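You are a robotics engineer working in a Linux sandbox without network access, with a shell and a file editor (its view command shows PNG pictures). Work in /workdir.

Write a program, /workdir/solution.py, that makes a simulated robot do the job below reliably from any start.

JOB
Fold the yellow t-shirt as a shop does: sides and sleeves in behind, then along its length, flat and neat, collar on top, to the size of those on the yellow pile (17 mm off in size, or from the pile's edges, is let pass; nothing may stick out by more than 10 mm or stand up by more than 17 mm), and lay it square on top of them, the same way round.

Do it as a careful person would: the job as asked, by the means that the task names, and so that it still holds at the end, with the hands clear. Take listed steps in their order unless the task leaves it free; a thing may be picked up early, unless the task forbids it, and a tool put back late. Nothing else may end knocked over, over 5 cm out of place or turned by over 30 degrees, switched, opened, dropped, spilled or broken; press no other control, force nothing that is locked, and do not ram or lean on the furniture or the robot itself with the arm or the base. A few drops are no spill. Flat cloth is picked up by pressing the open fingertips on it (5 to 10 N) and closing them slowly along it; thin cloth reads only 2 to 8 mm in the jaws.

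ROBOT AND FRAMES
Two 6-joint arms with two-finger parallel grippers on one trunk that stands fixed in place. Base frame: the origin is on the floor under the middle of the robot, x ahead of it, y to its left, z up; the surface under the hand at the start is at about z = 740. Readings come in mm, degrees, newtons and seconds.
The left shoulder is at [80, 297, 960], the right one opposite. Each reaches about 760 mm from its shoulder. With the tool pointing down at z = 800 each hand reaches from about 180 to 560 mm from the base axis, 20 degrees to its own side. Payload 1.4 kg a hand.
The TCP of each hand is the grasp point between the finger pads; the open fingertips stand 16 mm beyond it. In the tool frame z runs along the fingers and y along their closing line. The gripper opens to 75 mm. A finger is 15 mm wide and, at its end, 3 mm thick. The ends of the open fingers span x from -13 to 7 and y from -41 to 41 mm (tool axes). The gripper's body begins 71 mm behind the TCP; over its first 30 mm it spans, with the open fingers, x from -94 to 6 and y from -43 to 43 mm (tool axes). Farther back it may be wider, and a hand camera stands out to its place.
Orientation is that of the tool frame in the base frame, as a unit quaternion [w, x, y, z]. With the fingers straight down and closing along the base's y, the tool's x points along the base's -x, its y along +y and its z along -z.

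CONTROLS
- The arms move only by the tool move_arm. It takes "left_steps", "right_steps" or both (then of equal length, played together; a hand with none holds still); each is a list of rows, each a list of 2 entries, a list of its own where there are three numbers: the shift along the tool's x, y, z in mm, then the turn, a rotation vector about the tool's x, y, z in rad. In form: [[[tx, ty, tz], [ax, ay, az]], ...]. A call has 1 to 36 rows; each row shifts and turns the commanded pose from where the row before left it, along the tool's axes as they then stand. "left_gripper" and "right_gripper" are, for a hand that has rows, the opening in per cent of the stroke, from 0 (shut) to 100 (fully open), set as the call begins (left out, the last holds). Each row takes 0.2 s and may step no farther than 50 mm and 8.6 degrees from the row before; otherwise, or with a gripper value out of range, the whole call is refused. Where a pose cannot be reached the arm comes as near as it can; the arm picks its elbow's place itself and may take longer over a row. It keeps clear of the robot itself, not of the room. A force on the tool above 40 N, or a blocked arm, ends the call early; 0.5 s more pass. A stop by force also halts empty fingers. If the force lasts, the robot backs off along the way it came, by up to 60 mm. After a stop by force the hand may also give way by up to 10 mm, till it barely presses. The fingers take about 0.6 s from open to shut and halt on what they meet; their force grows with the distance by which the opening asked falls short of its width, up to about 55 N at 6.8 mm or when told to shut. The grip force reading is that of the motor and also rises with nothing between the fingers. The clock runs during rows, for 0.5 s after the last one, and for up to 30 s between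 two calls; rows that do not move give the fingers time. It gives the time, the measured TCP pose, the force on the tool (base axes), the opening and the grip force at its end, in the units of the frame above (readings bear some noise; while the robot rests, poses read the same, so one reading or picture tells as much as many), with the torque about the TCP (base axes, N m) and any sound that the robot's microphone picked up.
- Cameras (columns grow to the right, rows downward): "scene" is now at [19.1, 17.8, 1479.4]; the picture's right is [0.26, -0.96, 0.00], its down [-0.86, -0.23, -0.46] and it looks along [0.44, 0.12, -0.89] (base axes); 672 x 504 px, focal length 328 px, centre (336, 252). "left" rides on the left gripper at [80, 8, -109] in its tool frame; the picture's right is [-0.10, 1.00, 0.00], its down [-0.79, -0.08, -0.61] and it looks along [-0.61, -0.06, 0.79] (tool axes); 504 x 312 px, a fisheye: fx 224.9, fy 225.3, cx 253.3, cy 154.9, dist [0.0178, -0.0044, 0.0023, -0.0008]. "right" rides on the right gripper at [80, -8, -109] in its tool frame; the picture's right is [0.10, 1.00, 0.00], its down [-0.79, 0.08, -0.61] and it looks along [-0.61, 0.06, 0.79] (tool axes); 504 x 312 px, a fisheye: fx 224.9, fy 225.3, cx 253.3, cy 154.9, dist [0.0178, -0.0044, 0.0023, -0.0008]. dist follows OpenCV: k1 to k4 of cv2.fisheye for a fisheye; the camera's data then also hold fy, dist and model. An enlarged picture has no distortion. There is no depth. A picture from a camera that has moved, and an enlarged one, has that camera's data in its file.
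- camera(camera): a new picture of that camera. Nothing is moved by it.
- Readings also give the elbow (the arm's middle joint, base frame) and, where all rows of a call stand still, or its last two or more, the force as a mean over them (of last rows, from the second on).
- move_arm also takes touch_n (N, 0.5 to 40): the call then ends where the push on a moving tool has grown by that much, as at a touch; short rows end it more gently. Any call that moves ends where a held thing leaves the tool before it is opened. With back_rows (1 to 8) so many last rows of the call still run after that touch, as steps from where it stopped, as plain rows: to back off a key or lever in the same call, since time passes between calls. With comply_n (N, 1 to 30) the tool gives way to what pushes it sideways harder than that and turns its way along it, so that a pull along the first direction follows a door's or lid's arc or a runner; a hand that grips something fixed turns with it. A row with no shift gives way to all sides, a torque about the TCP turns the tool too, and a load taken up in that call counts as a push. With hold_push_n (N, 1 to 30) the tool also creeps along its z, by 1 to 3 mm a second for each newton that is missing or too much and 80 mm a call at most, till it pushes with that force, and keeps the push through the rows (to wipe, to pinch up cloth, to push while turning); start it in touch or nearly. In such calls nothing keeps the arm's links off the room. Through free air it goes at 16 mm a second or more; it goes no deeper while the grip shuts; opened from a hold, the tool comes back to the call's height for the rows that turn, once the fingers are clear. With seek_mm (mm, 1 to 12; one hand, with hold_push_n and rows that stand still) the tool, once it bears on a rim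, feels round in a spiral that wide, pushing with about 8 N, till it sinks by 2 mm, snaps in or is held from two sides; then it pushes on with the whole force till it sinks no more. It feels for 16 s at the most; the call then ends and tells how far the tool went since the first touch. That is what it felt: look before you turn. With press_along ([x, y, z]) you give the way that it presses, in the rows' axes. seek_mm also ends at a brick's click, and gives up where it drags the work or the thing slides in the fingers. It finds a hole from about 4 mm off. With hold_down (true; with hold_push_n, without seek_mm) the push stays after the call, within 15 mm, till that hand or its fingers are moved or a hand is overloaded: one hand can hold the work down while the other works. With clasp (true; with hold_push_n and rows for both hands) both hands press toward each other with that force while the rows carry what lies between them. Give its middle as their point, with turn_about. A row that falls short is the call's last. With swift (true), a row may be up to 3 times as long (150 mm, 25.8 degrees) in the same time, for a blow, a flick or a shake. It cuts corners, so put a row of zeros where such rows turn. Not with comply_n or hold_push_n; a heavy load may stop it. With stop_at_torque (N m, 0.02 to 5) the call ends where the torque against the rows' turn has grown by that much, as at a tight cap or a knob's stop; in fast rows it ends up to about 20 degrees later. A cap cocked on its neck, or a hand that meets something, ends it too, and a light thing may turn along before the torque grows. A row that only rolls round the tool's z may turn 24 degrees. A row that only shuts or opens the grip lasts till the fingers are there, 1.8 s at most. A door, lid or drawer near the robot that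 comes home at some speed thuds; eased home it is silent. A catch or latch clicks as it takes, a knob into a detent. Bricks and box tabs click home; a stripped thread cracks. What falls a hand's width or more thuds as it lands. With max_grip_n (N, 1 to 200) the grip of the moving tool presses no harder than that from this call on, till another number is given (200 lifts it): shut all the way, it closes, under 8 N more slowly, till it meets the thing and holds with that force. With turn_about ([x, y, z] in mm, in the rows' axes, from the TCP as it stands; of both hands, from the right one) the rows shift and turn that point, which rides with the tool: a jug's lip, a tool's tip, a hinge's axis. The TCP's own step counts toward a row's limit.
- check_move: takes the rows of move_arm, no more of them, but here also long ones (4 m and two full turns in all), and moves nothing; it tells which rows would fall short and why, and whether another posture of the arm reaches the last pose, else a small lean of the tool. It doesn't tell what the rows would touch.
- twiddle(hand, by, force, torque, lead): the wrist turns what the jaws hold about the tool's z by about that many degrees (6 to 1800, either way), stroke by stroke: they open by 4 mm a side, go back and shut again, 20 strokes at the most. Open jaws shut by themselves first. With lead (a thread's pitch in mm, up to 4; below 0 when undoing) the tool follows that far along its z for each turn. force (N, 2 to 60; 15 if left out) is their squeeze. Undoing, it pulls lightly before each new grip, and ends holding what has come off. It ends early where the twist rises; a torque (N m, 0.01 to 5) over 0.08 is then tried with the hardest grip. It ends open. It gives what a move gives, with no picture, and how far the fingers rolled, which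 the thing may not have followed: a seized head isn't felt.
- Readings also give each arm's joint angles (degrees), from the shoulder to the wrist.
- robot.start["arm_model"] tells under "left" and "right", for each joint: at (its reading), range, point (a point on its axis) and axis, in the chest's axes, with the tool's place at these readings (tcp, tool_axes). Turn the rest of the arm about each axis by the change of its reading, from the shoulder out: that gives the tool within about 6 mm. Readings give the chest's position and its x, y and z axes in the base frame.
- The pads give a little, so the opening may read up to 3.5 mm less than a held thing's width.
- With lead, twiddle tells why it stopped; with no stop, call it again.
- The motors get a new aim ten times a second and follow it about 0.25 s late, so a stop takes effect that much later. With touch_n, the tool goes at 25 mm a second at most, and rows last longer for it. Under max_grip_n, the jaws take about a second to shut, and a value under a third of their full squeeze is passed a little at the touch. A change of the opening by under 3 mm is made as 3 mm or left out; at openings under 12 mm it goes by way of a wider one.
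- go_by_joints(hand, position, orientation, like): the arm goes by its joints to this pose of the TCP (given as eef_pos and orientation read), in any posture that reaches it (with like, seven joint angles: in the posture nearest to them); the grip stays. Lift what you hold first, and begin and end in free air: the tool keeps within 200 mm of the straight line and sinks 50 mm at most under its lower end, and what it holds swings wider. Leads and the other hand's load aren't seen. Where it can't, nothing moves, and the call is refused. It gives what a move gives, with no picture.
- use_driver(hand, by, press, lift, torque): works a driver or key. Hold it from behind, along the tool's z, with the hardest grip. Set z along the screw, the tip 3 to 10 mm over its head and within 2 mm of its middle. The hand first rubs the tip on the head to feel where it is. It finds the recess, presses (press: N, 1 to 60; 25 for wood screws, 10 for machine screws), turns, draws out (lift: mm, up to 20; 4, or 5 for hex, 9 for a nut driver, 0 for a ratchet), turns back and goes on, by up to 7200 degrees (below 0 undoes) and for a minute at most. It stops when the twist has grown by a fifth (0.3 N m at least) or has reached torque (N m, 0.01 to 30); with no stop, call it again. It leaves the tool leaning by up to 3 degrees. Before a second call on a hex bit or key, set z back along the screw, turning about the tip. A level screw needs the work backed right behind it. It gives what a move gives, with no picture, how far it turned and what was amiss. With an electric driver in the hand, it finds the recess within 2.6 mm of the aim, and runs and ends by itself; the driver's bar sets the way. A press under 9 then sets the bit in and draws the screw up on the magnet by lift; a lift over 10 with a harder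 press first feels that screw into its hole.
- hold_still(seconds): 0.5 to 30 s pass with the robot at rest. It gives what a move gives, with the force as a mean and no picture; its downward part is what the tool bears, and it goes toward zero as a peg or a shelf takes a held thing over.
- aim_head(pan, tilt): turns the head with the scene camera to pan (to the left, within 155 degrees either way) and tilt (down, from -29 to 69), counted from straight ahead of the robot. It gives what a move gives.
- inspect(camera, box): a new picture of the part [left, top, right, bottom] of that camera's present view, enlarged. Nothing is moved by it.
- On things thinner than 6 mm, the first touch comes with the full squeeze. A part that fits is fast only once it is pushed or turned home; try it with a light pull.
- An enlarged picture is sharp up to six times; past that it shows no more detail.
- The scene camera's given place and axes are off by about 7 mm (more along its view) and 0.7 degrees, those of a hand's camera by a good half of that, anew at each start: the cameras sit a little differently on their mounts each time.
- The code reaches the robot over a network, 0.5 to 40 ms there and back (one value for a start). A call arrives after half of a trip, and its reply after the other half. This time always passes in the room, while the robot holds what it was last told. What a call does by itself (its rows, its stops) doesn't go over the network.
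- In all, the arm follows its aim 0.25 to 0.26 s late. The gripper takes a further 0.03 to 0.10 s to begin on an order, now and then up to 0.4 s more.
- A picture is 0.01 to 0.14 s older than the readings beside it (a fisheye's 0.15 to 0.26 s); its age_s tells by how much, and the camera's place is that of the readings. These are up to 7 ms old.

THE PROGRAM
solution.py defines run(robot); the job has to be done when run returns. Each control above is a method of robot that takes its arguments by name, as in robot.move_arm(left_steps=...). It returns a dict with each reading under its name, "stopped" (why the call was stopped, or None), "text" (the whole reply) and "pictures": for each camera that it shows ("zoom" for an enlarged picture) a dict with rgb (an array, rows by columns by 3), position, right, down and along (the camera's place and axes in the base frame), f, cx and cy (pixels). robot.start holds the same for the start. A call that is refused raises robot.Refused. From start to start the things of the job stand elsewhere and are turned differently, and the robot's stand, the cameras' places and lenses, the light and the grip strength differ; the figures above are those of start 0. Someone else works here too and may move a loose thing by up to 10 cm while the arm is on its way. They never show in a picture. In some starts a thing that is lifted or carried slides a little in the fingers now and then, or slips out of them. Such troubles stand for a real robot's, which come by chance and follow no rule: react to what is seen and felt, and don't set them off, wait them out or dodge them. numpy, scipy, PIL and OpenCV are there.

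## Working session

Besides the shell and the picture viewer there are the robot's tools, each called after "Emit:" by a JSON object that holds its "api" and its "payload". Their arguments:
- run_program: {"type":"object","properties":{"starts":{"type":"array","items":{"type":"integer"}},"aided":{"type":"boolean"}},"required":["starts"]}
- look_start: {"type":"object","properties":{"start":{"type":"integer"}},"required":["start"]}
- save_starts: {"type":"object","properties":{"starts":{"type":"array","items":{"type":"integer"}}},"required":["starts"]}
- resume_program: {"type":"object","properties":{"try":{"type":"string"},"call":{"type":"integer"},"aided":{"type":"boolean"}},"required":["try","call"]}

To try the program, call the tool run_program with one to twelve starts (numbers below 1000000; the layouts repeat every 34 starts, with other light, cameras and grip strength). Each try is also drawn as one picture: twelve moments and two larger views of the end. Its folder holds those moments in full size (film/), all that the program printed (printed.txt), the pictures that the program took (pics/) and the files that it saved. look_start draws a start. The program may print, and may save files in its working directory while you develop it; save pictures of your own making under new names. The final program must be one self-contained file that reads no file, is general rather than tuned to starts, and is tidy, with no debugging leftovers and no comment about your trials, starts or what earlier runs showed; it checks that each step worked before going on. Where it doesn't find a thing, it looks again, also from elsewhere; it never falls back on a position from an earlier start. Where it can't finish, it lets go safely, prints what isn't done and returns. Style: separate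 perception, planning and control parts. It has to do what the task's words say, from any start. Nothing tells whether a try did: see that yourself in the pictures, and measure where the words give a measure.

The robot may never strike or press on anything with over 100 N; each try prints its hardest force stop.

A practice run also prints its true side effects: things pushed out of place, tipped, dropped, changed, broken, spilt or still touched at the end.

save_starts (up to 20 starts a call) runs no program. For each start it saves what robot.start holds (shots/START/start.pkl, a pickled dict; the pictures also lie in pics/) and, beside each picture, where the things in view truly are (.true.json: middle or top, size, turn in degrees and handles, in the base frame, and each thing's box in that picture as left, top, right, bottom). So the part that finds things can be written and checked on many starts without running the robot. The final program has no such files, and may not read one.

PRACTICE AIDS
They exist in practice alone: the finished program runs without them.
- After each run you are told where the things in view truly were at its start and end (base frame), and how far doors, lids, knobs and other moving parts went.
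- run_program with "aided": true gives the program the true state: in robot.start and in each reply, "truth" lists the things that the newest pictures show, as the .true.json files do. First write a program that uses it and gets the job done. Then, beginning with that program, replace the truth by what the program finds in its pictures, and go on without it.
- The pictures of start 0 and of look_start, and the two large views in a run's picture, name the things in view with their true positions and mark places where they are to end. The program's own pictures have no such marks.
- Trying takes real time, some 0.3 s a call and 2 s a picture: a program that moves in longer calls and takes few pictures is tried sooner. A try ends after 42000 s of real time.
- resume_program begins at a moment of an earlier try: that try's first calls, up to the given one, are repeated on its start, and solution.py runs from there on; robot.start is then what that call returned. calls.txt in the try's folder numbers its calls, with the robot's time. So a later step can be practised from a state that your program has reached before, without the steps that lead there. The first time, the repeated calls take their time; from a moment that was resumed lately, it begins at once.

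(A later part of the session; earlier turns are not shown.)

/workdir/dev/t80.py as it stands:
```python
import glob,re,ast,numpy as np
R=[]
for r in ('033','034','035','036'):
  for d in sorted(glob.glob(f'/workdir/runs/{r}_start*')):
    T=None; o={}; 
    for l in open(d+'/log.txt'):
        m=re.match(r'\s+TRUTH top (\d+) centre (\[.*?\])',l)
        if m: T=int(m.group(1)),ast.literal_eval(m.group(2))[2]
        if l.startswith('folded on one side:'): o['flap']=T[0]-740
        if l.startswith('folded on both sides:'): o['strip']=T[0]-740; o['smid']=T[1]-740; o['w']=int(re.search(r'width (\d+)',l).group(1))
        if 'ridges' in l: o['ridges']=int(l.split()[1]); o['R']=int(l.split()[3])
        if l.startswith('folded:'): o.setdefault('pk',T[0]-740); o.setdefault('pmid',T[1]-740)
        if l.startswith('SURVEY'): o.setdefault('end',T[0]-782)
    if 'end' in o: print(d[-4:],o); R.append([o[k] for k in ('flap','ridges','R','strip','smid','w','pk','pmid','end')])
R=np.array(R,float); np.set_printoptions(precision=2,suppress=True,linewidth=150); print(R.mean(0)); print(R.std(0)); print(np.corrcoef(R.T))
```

View /tmp/a.png

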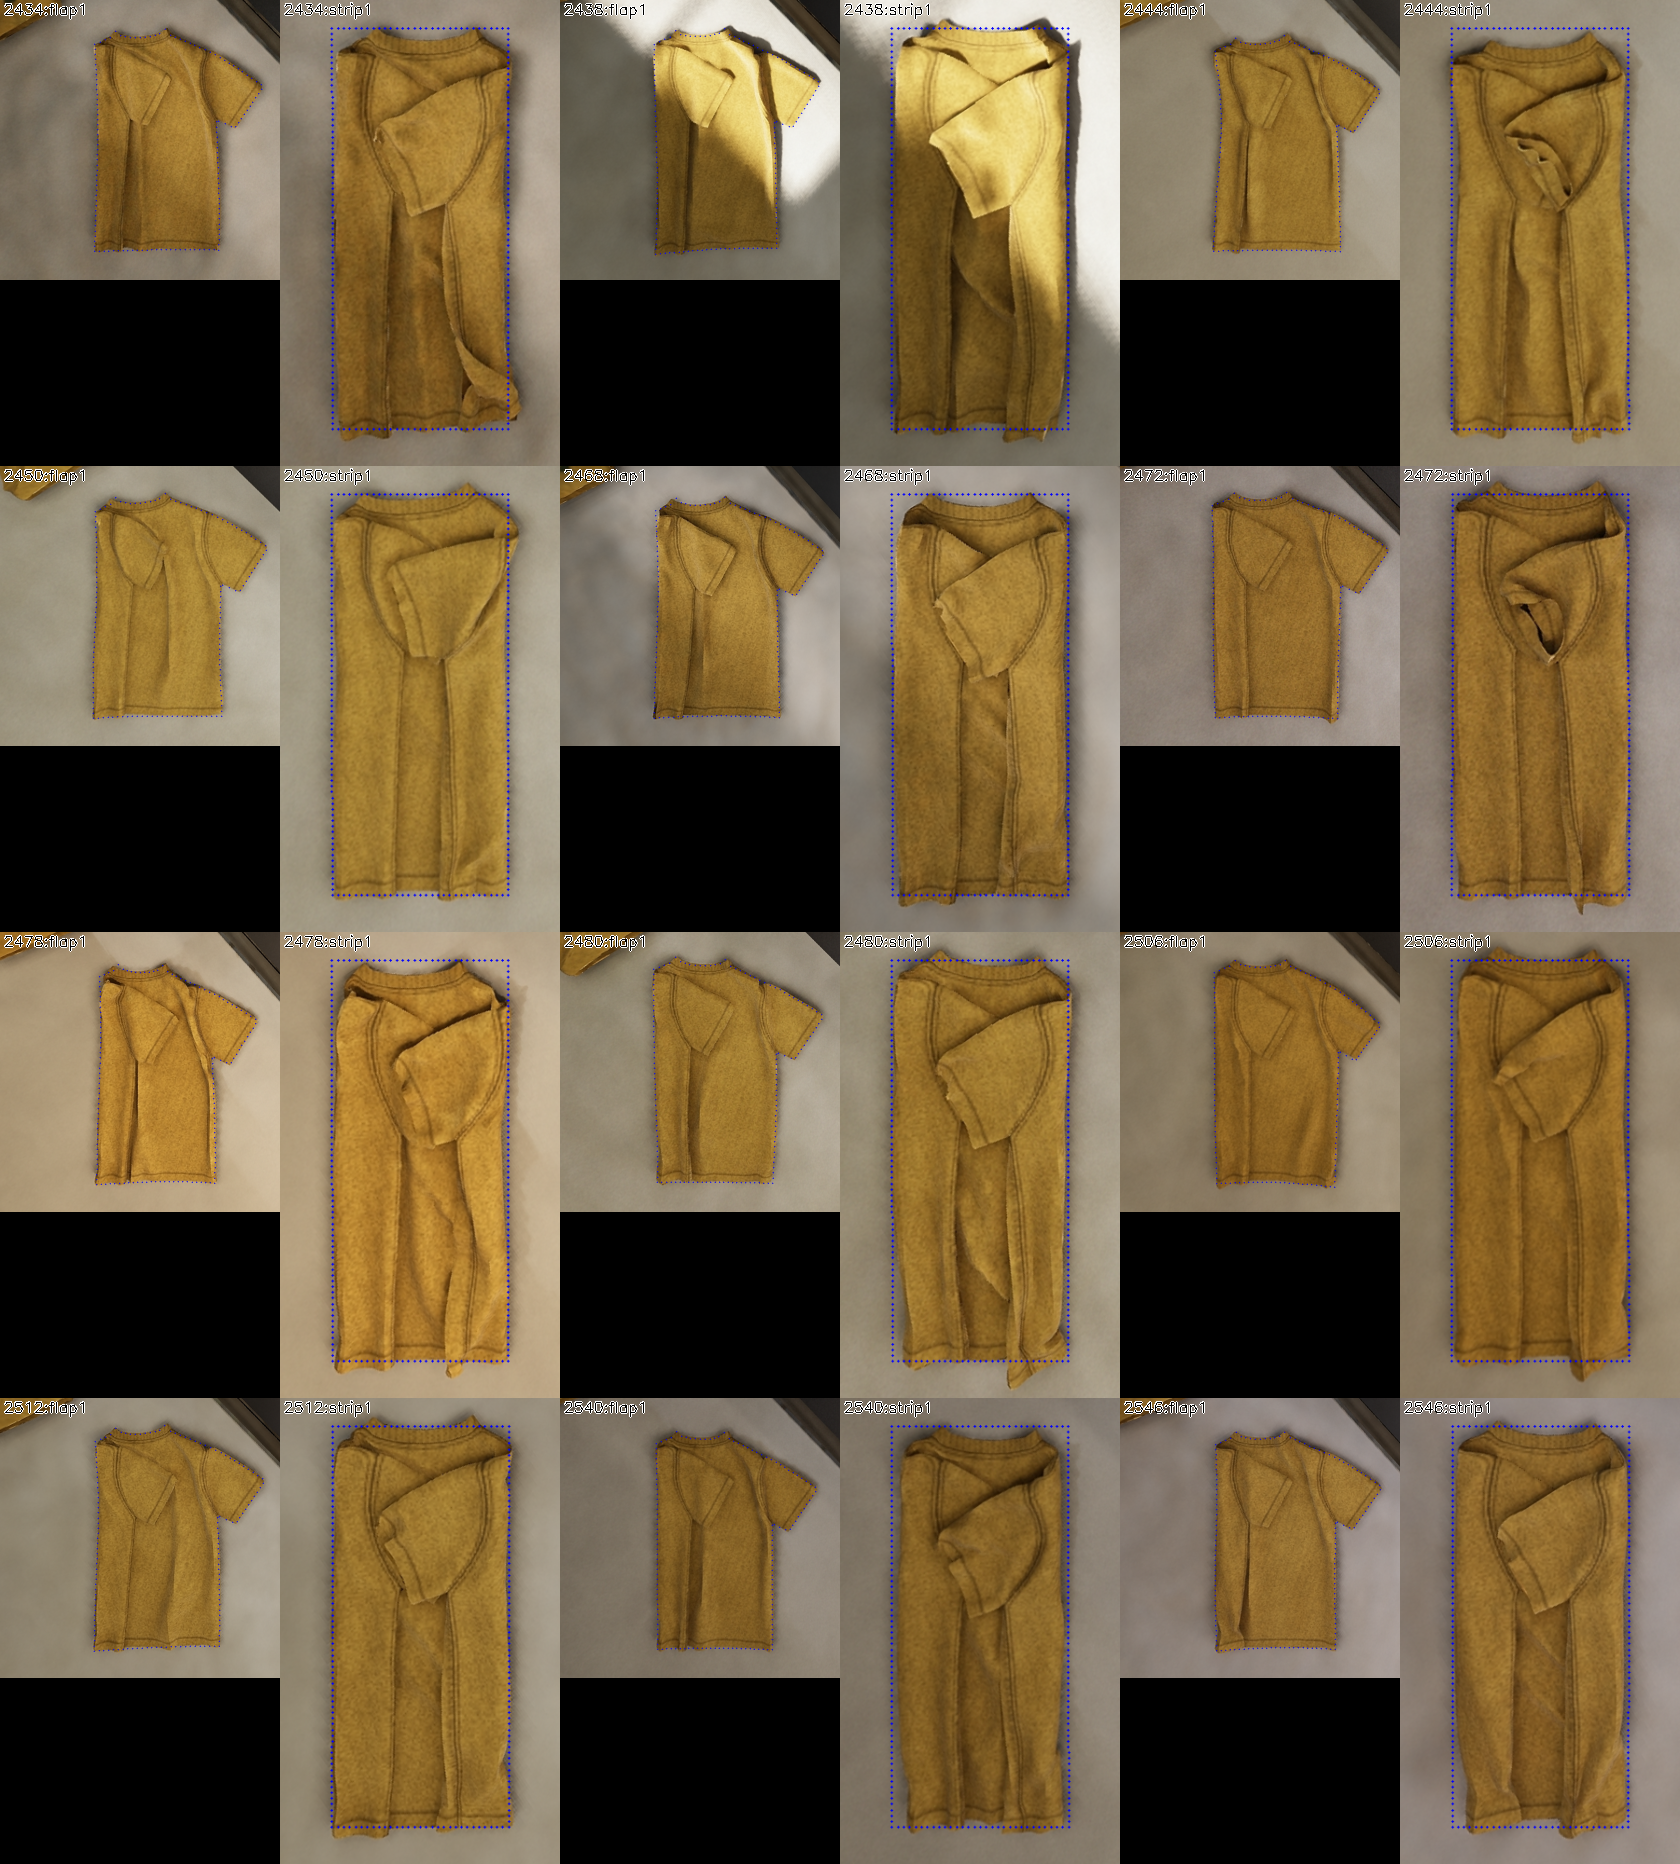

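```bash
cd /workdir/dev; sed -i "s/R.append(\[o\[k\] for k in ('flap','ridges','R','strip','smid','w','pk','pmid','end')\])/R.append([o[k] for k in ('flap','strip','smid','w','pk','pmid','end')])/" t80.py; python3 t80.py | tail -60; grep -n -A28 "def pat" job7.py p15.py | head -60; grep -n "pat(" p15.py job7.py; grep -h -B2 -A3 -i "patt\|PAT" ../runs/022_start*/log.txt | grep -i "truth\|pat" | cut -c1-110 | head -40
```

```text
2244 {'flap': 25, 'strip': 26, 'smid': 7, 'w': 182, 'pk': 45, 'pmid': 14, 'end': 37}
2246 {'flap': 29, 'strip': 38, 'smid': 8, 'w': 188, 'pk': 53, 'pmid': 14, 'end': 35}
2259 {'flap': 27, 'strip': 35, 'smid': 7, 'w': 177, 'pk': 47, 'pmid': 14, 'end': 42}
2264 {'flap': 26, 'strip': 28, 'smid': 7, 'w': 188, 'pk': 48, 'pmid': 13, 'end': 49}
2265 {'flap': 29, 'strip': 31, 'smid': 8, 'w': 178, 'pk': 41, 'pmid': 15, 'end': 42}
2268 {'flap': 30, 'strip': 30, 'smid': 8, 'w': 181, 'pk': 41, 'pmid': 12, 'end': 43}
2269 {'flap': 28, 'strip': 33, 'smid': 8, 'w': 169, 'pk': 55, 'pmid': 16, 'end': 39}
2273 {'flap': 26, 'strip': 35, 'smid': 8, 'w': 175, 'pk': 43, 'pmid': 14, 'end': 42}
2274 {'flap': 29, 'strip': 40, 'smid': 8, 'w': 179, 'pk': 53, 'pmid': 15, 'end': 41}
2275 {'flap': 26, 'strip': 34, 'smid': 7, 'w': 186, 'pk': 45, 'pmid': 14, 'end': 39}
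2276 {'flap': 36, 'strip': 35, 'smid': 8, 'w': 181, 'pk': 47, 'pmid': 15, 'end': 46}
2277 {'flap': 21, 'strip': 24, 'smid': 6, 'w': 180, 'pk': 44, 'pmid': 13, 'end': 29}
2279 {'flap': 28, 'ridges': 12, 'R': 129, 'strip': 34, 'smid': 7, 'w': 178, 'pk': 62, 'pmid': 14, 'end': 35}
2283 {'flap': 29, 'ridges': 25, 'R': 114, 'strip': 32, 'smid': 8, 'w': 174, 'pk': 54, 'pmid': 15, 'end': 50}
2289 {'flap': 28, 'ridges': 13, 'R': 128, 'strip': 35, 'smid': 8, 'w': 177, 'pk': 44, 'pmid': 14, 'end': 35}
2293 {'flap': 27, 'ridges': 3, 'R': 138, 'strip': 34, 'smid': 8, 'w': 180, 'pk': 46, 'pmid': 15, 'end': 37}
2298 {'flap': 29, 'ridges': 22, 'R': 119, 'strip': 29, 'smid': 8, 'w': 177, 'pk': 41, 'pmid': 14, 'end': 34}
2302 {'flap': 30, 'ridges': 10, 'R': 131, 'strip': 31, 'smid': 8, 'w': 173, 'pk': 44, 'pmid': 14, 'end': 32}
2308 {'flap': 29, 'ridges': 10, 'R': 131, 'strip': 28, 'smid': 8, 'w': 179, 'pk': 43, 'pmid': 14, 'end': 30}
2310 {'flap': 26, 'ridges': 2, 'R': 139, 'strip': 33, 'smid': 8, 'w': 178, 'pk': 44, 'pmid': 15, 'end': 38}
2332 {'flap': 23, 'ridges': 0, 'R': 144, 'strip': 25, 'smid': 7, 'w': 179, 'pk': 49, 'pmid': 15, 'end': 34}
2336 {'flap': 23, 'ridges': 12, 'R': 129, 'strip': 24, 'smid': 7, 'w': 183, 'pk': 41, 'pmid': 13, 'end': 35}
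2342 {'flap': 29, 'ridges': 25, 'R': 114, 'strip': 30, 'smid': 8, 'w': 174, 'pk': 37, 'pmid': 14, 'end': 34}
2344 {'flap': 26, 'ridges': 3, 'R': 138, 'strip': 34, 'smid': 8, 'w': 182, 'pk': 42, 'pmid': 13, 'end': 33}
2351 {'flap': 31, 'ridges': 15, 'R': 126, 'strip': 29, 'smid': 7, 'w': 180, 'pk': 39, 'pmid': 13, 'end': 33}
2359 {'flap': 25, 'ridges': 0, 'R': 147, 'strip': 34, 'smid': 7, 'w': 179, 'pk': 42, 'pmid': 14, 'end': 39}
2363 {'flap': 30, 'ridges': 13, 'R': 128, 'strip': 29, 'smid': 8, 'w': 174, 'pk': 44, 'pmid': 15, 'end': 42}
2366 {'flap': 23, 'ridges': 0, 'R': 142, 'strip': 24, 'smid': 7, 'w': 178, 'pk': 42, 'pmid': 14, 'end': 37}
2370 {'flap': 21, 'ridges': 3, 'R': 138, 'strip': 35, 'smid': 7, 'w': 174, 'pk': 46, 'pmid': 15, 'end': 38}
2373 {'flap': 26, 'ridges': 10, 'R': 131, 'strip': 33, 'smid': 8, 'w': 176, 'pk': 39, 'pmid': 14, 'end': 41}
2376 {'flap': 26, 'ridges': 16, 'R': 125, 'strip': 27, 'smid': 7, 'w': 188, 'pk': 49, 'pmid': 14, 'end': 36}
2378 {'flap': 30, 'ridges': 25, 'R': 115, 'strip': 30, 'smid': 8, 'w': 176, 'pk': 51, 'pmid': 15, 'end': 38}
2400 {'flap': 24, 'ridges': 8, 'R': 133, 'strip': 25, 'smid': 7, 'w': 176, 'pk': 38, 'pmid': 13, 'end': 38}
2404 {'flap': 27, 'ridges': 1, 'R': 140, 'strip': 28, 'smid': 7, 'w': 181, 'pk': 50, 'pmid': 15, 'end': 33}
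2410 {'flap': 25, 'ridges': 19, 'R': 122, 'strip': 24, 'smid': 7, 'w': 176, 'pk': 45, 'pmid': 14, 'end': 38}
2412 {'flap': 26, 'ridges': 25, 'R': 115, 'strip': 28, 'smid': 8, 'w': 165, 'pk': 43, 'pmid': 15, 'end': 34}
2434 {'flap': 24, 'ridges': 12, 'R': 129, 'strip': 33, 'smid': 7, 'w': 180, 'pk': 47, 'pmid': 15, 'end': 41}
2438 {'flap': 28, 'ridges': 13, 'R': 128, 'strip': 33, 'smid': 8, 'w': 181, 'pk': 46, 'pmid': 14, 'end': 34}
2444 {'flap': 25, 'ridges': 25, 'R': 116, 'strip': 42, 'smid': 9, 'w': 179, 'pk': 45, 'pmid': 14, 'end': 36}
2450 {'flap': 27, 'ridges': 1, 'R': 140, 'strip': 33, 'smid': 8, 'w': 182, 'pk': 48, 'pmid': 14, 'end': 38}
2468 {'flap': 31, 'ridges': 11, 'R': 130, 'strip': 31, 'smid': 7, 'w': 180, 'pk': 35, 'pmid': 13, 'end': 33}
2472 {'flap': 22, 'ridges': 0, 'R': 149, 'strip': 40, 'smid': 7, 'w': 184, 'pk': 48, 'pmid': 15, 'end': 39}
2478 {'flap': 28, 'ridges': 25, 'R': 112, 'strip': 34, 'smid': 8, 'w': 181, 'pk': 51, 'pmid': 14, 'end': 39}
2480 {'flap': 25, 'ridges': 4, 'R': 137, 'strip': 32, 'smid': 7, 'w': 181, 'pk': 70, 'pmid': 17, 'end': 34}
2506 {'flap': 33, 'ridges': 10, 'R': 131, 'strip': 32, 'smid': 7, 'w': 180, 'pk': 51, 'pmid': 15, 'end': 41}
2512 {'flap': 27, 'ridges': 11, 'R': 130, 'strip': 27, 'smid': 7, 'w': 186, 'pk': 51, 'pmid': 14, 'end': 40}
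2540 {'flap': 29, 'ridges': 23, 'R': 118, 'strip': 30, 'smid': 8, 'w': 171, 'pk': 44, 'pmid': 14, 'end': 37}
2546 {'flap': 26, 'ridges': 12, 'R': 129, 'strip': 29, 'smid': 8, 'w': 179, 'pk': 43, 'pmid': 16, 'end': 41}
[ 27.04  31.25   7.54 178.85  46.17  14.27  37.73]
[2.94 4.26 0.58 4.57 6.12 0.91 4.31]
[[ 1.    0.19  0.44 -0.08  0.01  0.01  0.2 ]
 [ 0.19  1.    0.46  0.05  0.25  0.24  0.21]
 [ 0.44  0.46  1.   -0.33 -0.1   0.16  0.14]
 [-0.08  0.05 -0.33  1.    0.16 -0.27  0.05]
 [ 0.01  0.25 -0.1   0.16  1.    0.57  0.12]
 [ 0.01  0.24  0.16 -0.27  0.57  1.    0.16]
 [ 0.2   0.21  0.14  0.05  0.12  0.16  1.  ]]
p15.py:65:        J.pat(Q, 18)
```

```bash
cd /workdir/dev; grep -n -A32 "def pat" *.py | cut -c1-200 | head -70; sed -n 55,72p p15.py; ls ../runs | grep 022 | head -3; grep -i -A12 "pat" ../runs/022_start*/log.txt | grep -i "truth\|pat\|top" | cut -c1-170 | head -40
```

```text
ctl0.py:20:    def path(self, paths, grip=None, tag=None, **kw):
ctl0.py-21-        n = max(len(v) for v in paths.values())
ctl0.py-22-        for a in range(0, n, 36):
ctl0.py-23-            args = dict(kw)
ctl0.py-24-            for h, way in paths.items():
ctl0.py-25-                way = list(way) + [way[-1]] * (n - len(way))
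ctl0.py-26-                p, R = self.cmd[h]; rows = []
ctl0.py-27-                for pn, Rn in way[a:a + 36]:
ctl0.py-28-                    rows.append([(R.T @ (pn - p)).tolist(), Rot.from_matrix(R.T @ Rn).as_rotvec().tolist()]); p, R = pn, Rn
ctl0.py-29-                self.cmd[h] = (p, R); args[h + "_steps"] = rows
ctl0.py-30-                if grip is not None: args[h + "_gripper"] = grip[h] if isinstance(grip, dict) else grip
ctl0.py-31-            self.last = self.robot.move_arm(**args)
ctl0.py-32-            if self.last["stopped"]:
ctl0.py-33-                print("STOP", self.last["stopped"])
ctl0.py-34-                for h in paths: self.cmd[h] = self.pose(h)
ctl0.py-35-                break
ctl0.py-36-        if tag: self.log(tag)
ctl0.py-37-        return self.last
ctl0.py-38-    def go(self, step=30.0, turn=7.0, grip=None, tag=None, kw={}, **targets):
ctl0.py-39-        n = 1
ctl0.py-40-        for h, (p, R) in targets.items():
ctl0.py-41-            p0, R0 = self.cmd[h]
ctl0.py-42-            R = R0 if R is None else R
ctl0.py-43-            targets[h] = (np.array(p, float), R)
ctl0.py-44-            n = max(n, np.linalg.norm(p - p0) / step, np.degrees(Rot.from_matrix(R0.T @ R).magnitude()) / turn)
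ctl0.py-45-        n = int(np.ceil(n)); paths = {}
ctl0.py-46-        for h, (p, R) in targets.items():
ctl0.py-47-            p0, R0 = self.cmd[h]; sl = Slerp([0, 1], Rot.from_matrix([R0, R]))
ctl0.py-48-            paths[h] = [(p0 + (p - p0) * i / n, sl(i / n).as_matrix()) for i in range(1, n + 1)]
ctl0.py-49-        return self.path(paths, grip, tag, **kw)
ctl0.py-50-    def by(self, d, hands=HANDS, **kw):
ctl0.py-51-        return self.go(**{h: (self.cmd[h][0] + np.array(d, float), None) for h in hands}, **kw)
ctl0.py-52-    def still(self, hands=HANDS, n=2, grip=None, tag=None, **kw):
--
f1.py:353:    def patch(self, polygon, where=True):
f1.py-354-        """The patch of cloth that covers most of the polygon; empty if there is none."""
f1.py-355-        labels, _ = ndimage.label(self.cloth & where)
f1.py-356-        counts = np.bincount(labels[GRID.fill(polygon)], minlength=2)[1:]
f1.py-357-        return (labels == counts.argmax() + 1) & (counts.max() > 500)
f1.py-358-
f1.py-359-    def shows_all_of(self, mask):
f1.py-360-        return self.seen[ndimage.binary_dilation(mask, iterations=3)].all()
f1.py-361-
f1.py-362-
f1.py-363-def match_outline(evidence, outline, angles):
f1.py-364-    """The frame in which the outline holds most of the evidence and has least of it around."""
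f1.py-365-    step, size, middle = 4, 60, (outline[:, 0].max() / 2, 0)
f1.py-366-    coarse = cv2.resize(evidence.astype(np.float32), None, fx=1 / step, fy=1 / step, interpolation=cv2.INTER_AREA)
f1.py-367-    coarse = cv2.copyMakeBorder(coarse, size, size, size, size, cv2.BORDER_CONSTANT, value=-0.5)
f1.py-368-    matches = []
f1.py-369-    for angle in angles:
f1.py-370-        shape = Frame((0, 0), angle).put(outline - middle)
f1.py-371-        body = np.zeros((2 * size + 1, 2 * size + 1), np.uint8)
f1.py-372-        cv2.fillPoly(body, [np.round(size - shape[:, ::-1] / (GRID.CELL * step)).astype(np.int32)], 1)
f1.py-373-        rim = cv2.dilate(body, np.ones((7, 7), np.uint8)) - body
f1.py-374-        _, score, _, place = cv2.minMaxLoc(cv2.matchTemplate(coarse, body - rim.astype(np.float32), cv2.TM_CCORR))
f1.py-375-        matches.append((score, angle, place))
f1.py-376-    _, angle, place = max(matches)
f1.py-377-    return Frame.through(middle, GRID.point((np.array(place) + 0.5) * step), angle)
f1.py-378-
f1.py-379-
f1.py-380-def find_pile(view, shirt):
f1.py-381-    """The frame of the pile's top shirt, or None. What lies in the polygon `shirt` is left out."""
f1.py-382-    camera = view.camera
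f1.py-383-    plate = rectangle(*PLATE[:, 0], PLATE[1, 1])
f1.py-384-    unknown = ndimage.binary_dilation(GRID.fill(camera.seen_at(shirt, TABLE_Z, view.z)), iterations=5)
f1.py-385-    unknown |= GRID.fill(camera.seen_at(plate, PLATE[1, 2], view.z))
--
f1_030.py:326:    def patch(self, polygon, where=True):
f1_030.py-327-        """The patch of cloth that covers most of the polygon; empty if there is none."""
            if left_reach(at, 675)(complex(*Q.at(108, 0)), Q.angle) < 20: break
            plan = plan_push(m.chains["right"], Q, left_reach(at, 650, home))
            if plan is None: break
            Q = pile(J.push(Q, *plan), packet)
        J.carry(K, end, at, grips, Q, field, tilt0, scoop, tilt, pitch)
    else:
        J.drag(K, end, 115, grips, Q, field, {9: 125, 10: 215, 11: 90}[VAR])
    view = J.look(rect(Q, -100, 330, 200), 790)
    keep("6", view, Q, [rect(Q, -6, 223)], z=795, u=(-60, 280), v=(-150, 150))
    if VAR % 2:
        J.pat(Q, 18)
        view = J.look(rect(Q, -100, 330, 200), 790)
        keep("7", view, Q, [rect(Q, -6, 223)], z=795, u=(-60, 280), v=(-150, 150))
    state(m, "end")
022_start0
022_start113
022_start150
```

```bash
cd /workdir/dev; grep -n -A14 "def pat(" job*.py | cut -c1-220 | head -34; for d in ../runs/022_start*; do if grep -q "\[pat" $d/log.txt; then echo $d; grep -i "\[pat\|truth\|top" $d/log.txt | tail -9 | cut -c1-150; grep -A1 "\[pat" $d/log.txt | grep "r tip"| cut -c1-120; fi; done | head -90
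```

```text
job6.py:141:    def pat(self, Q, u):
job6.py-142-        m = self.m
job6.py-143-        g = {"right": Goal(above(Q.at(u, 0), 55), Q.angle, 12, slack=0.1)}
job6.py-144-        m.travel({"right": g["right"].but(UP * 70)}, 70); m.glide([{"right": g["right"].but(UP * 30)}])
job6.py-145-        self.press(g, load=9, learn=False); m.glide([{"right": g["right"].but(UP * 80)}])
```

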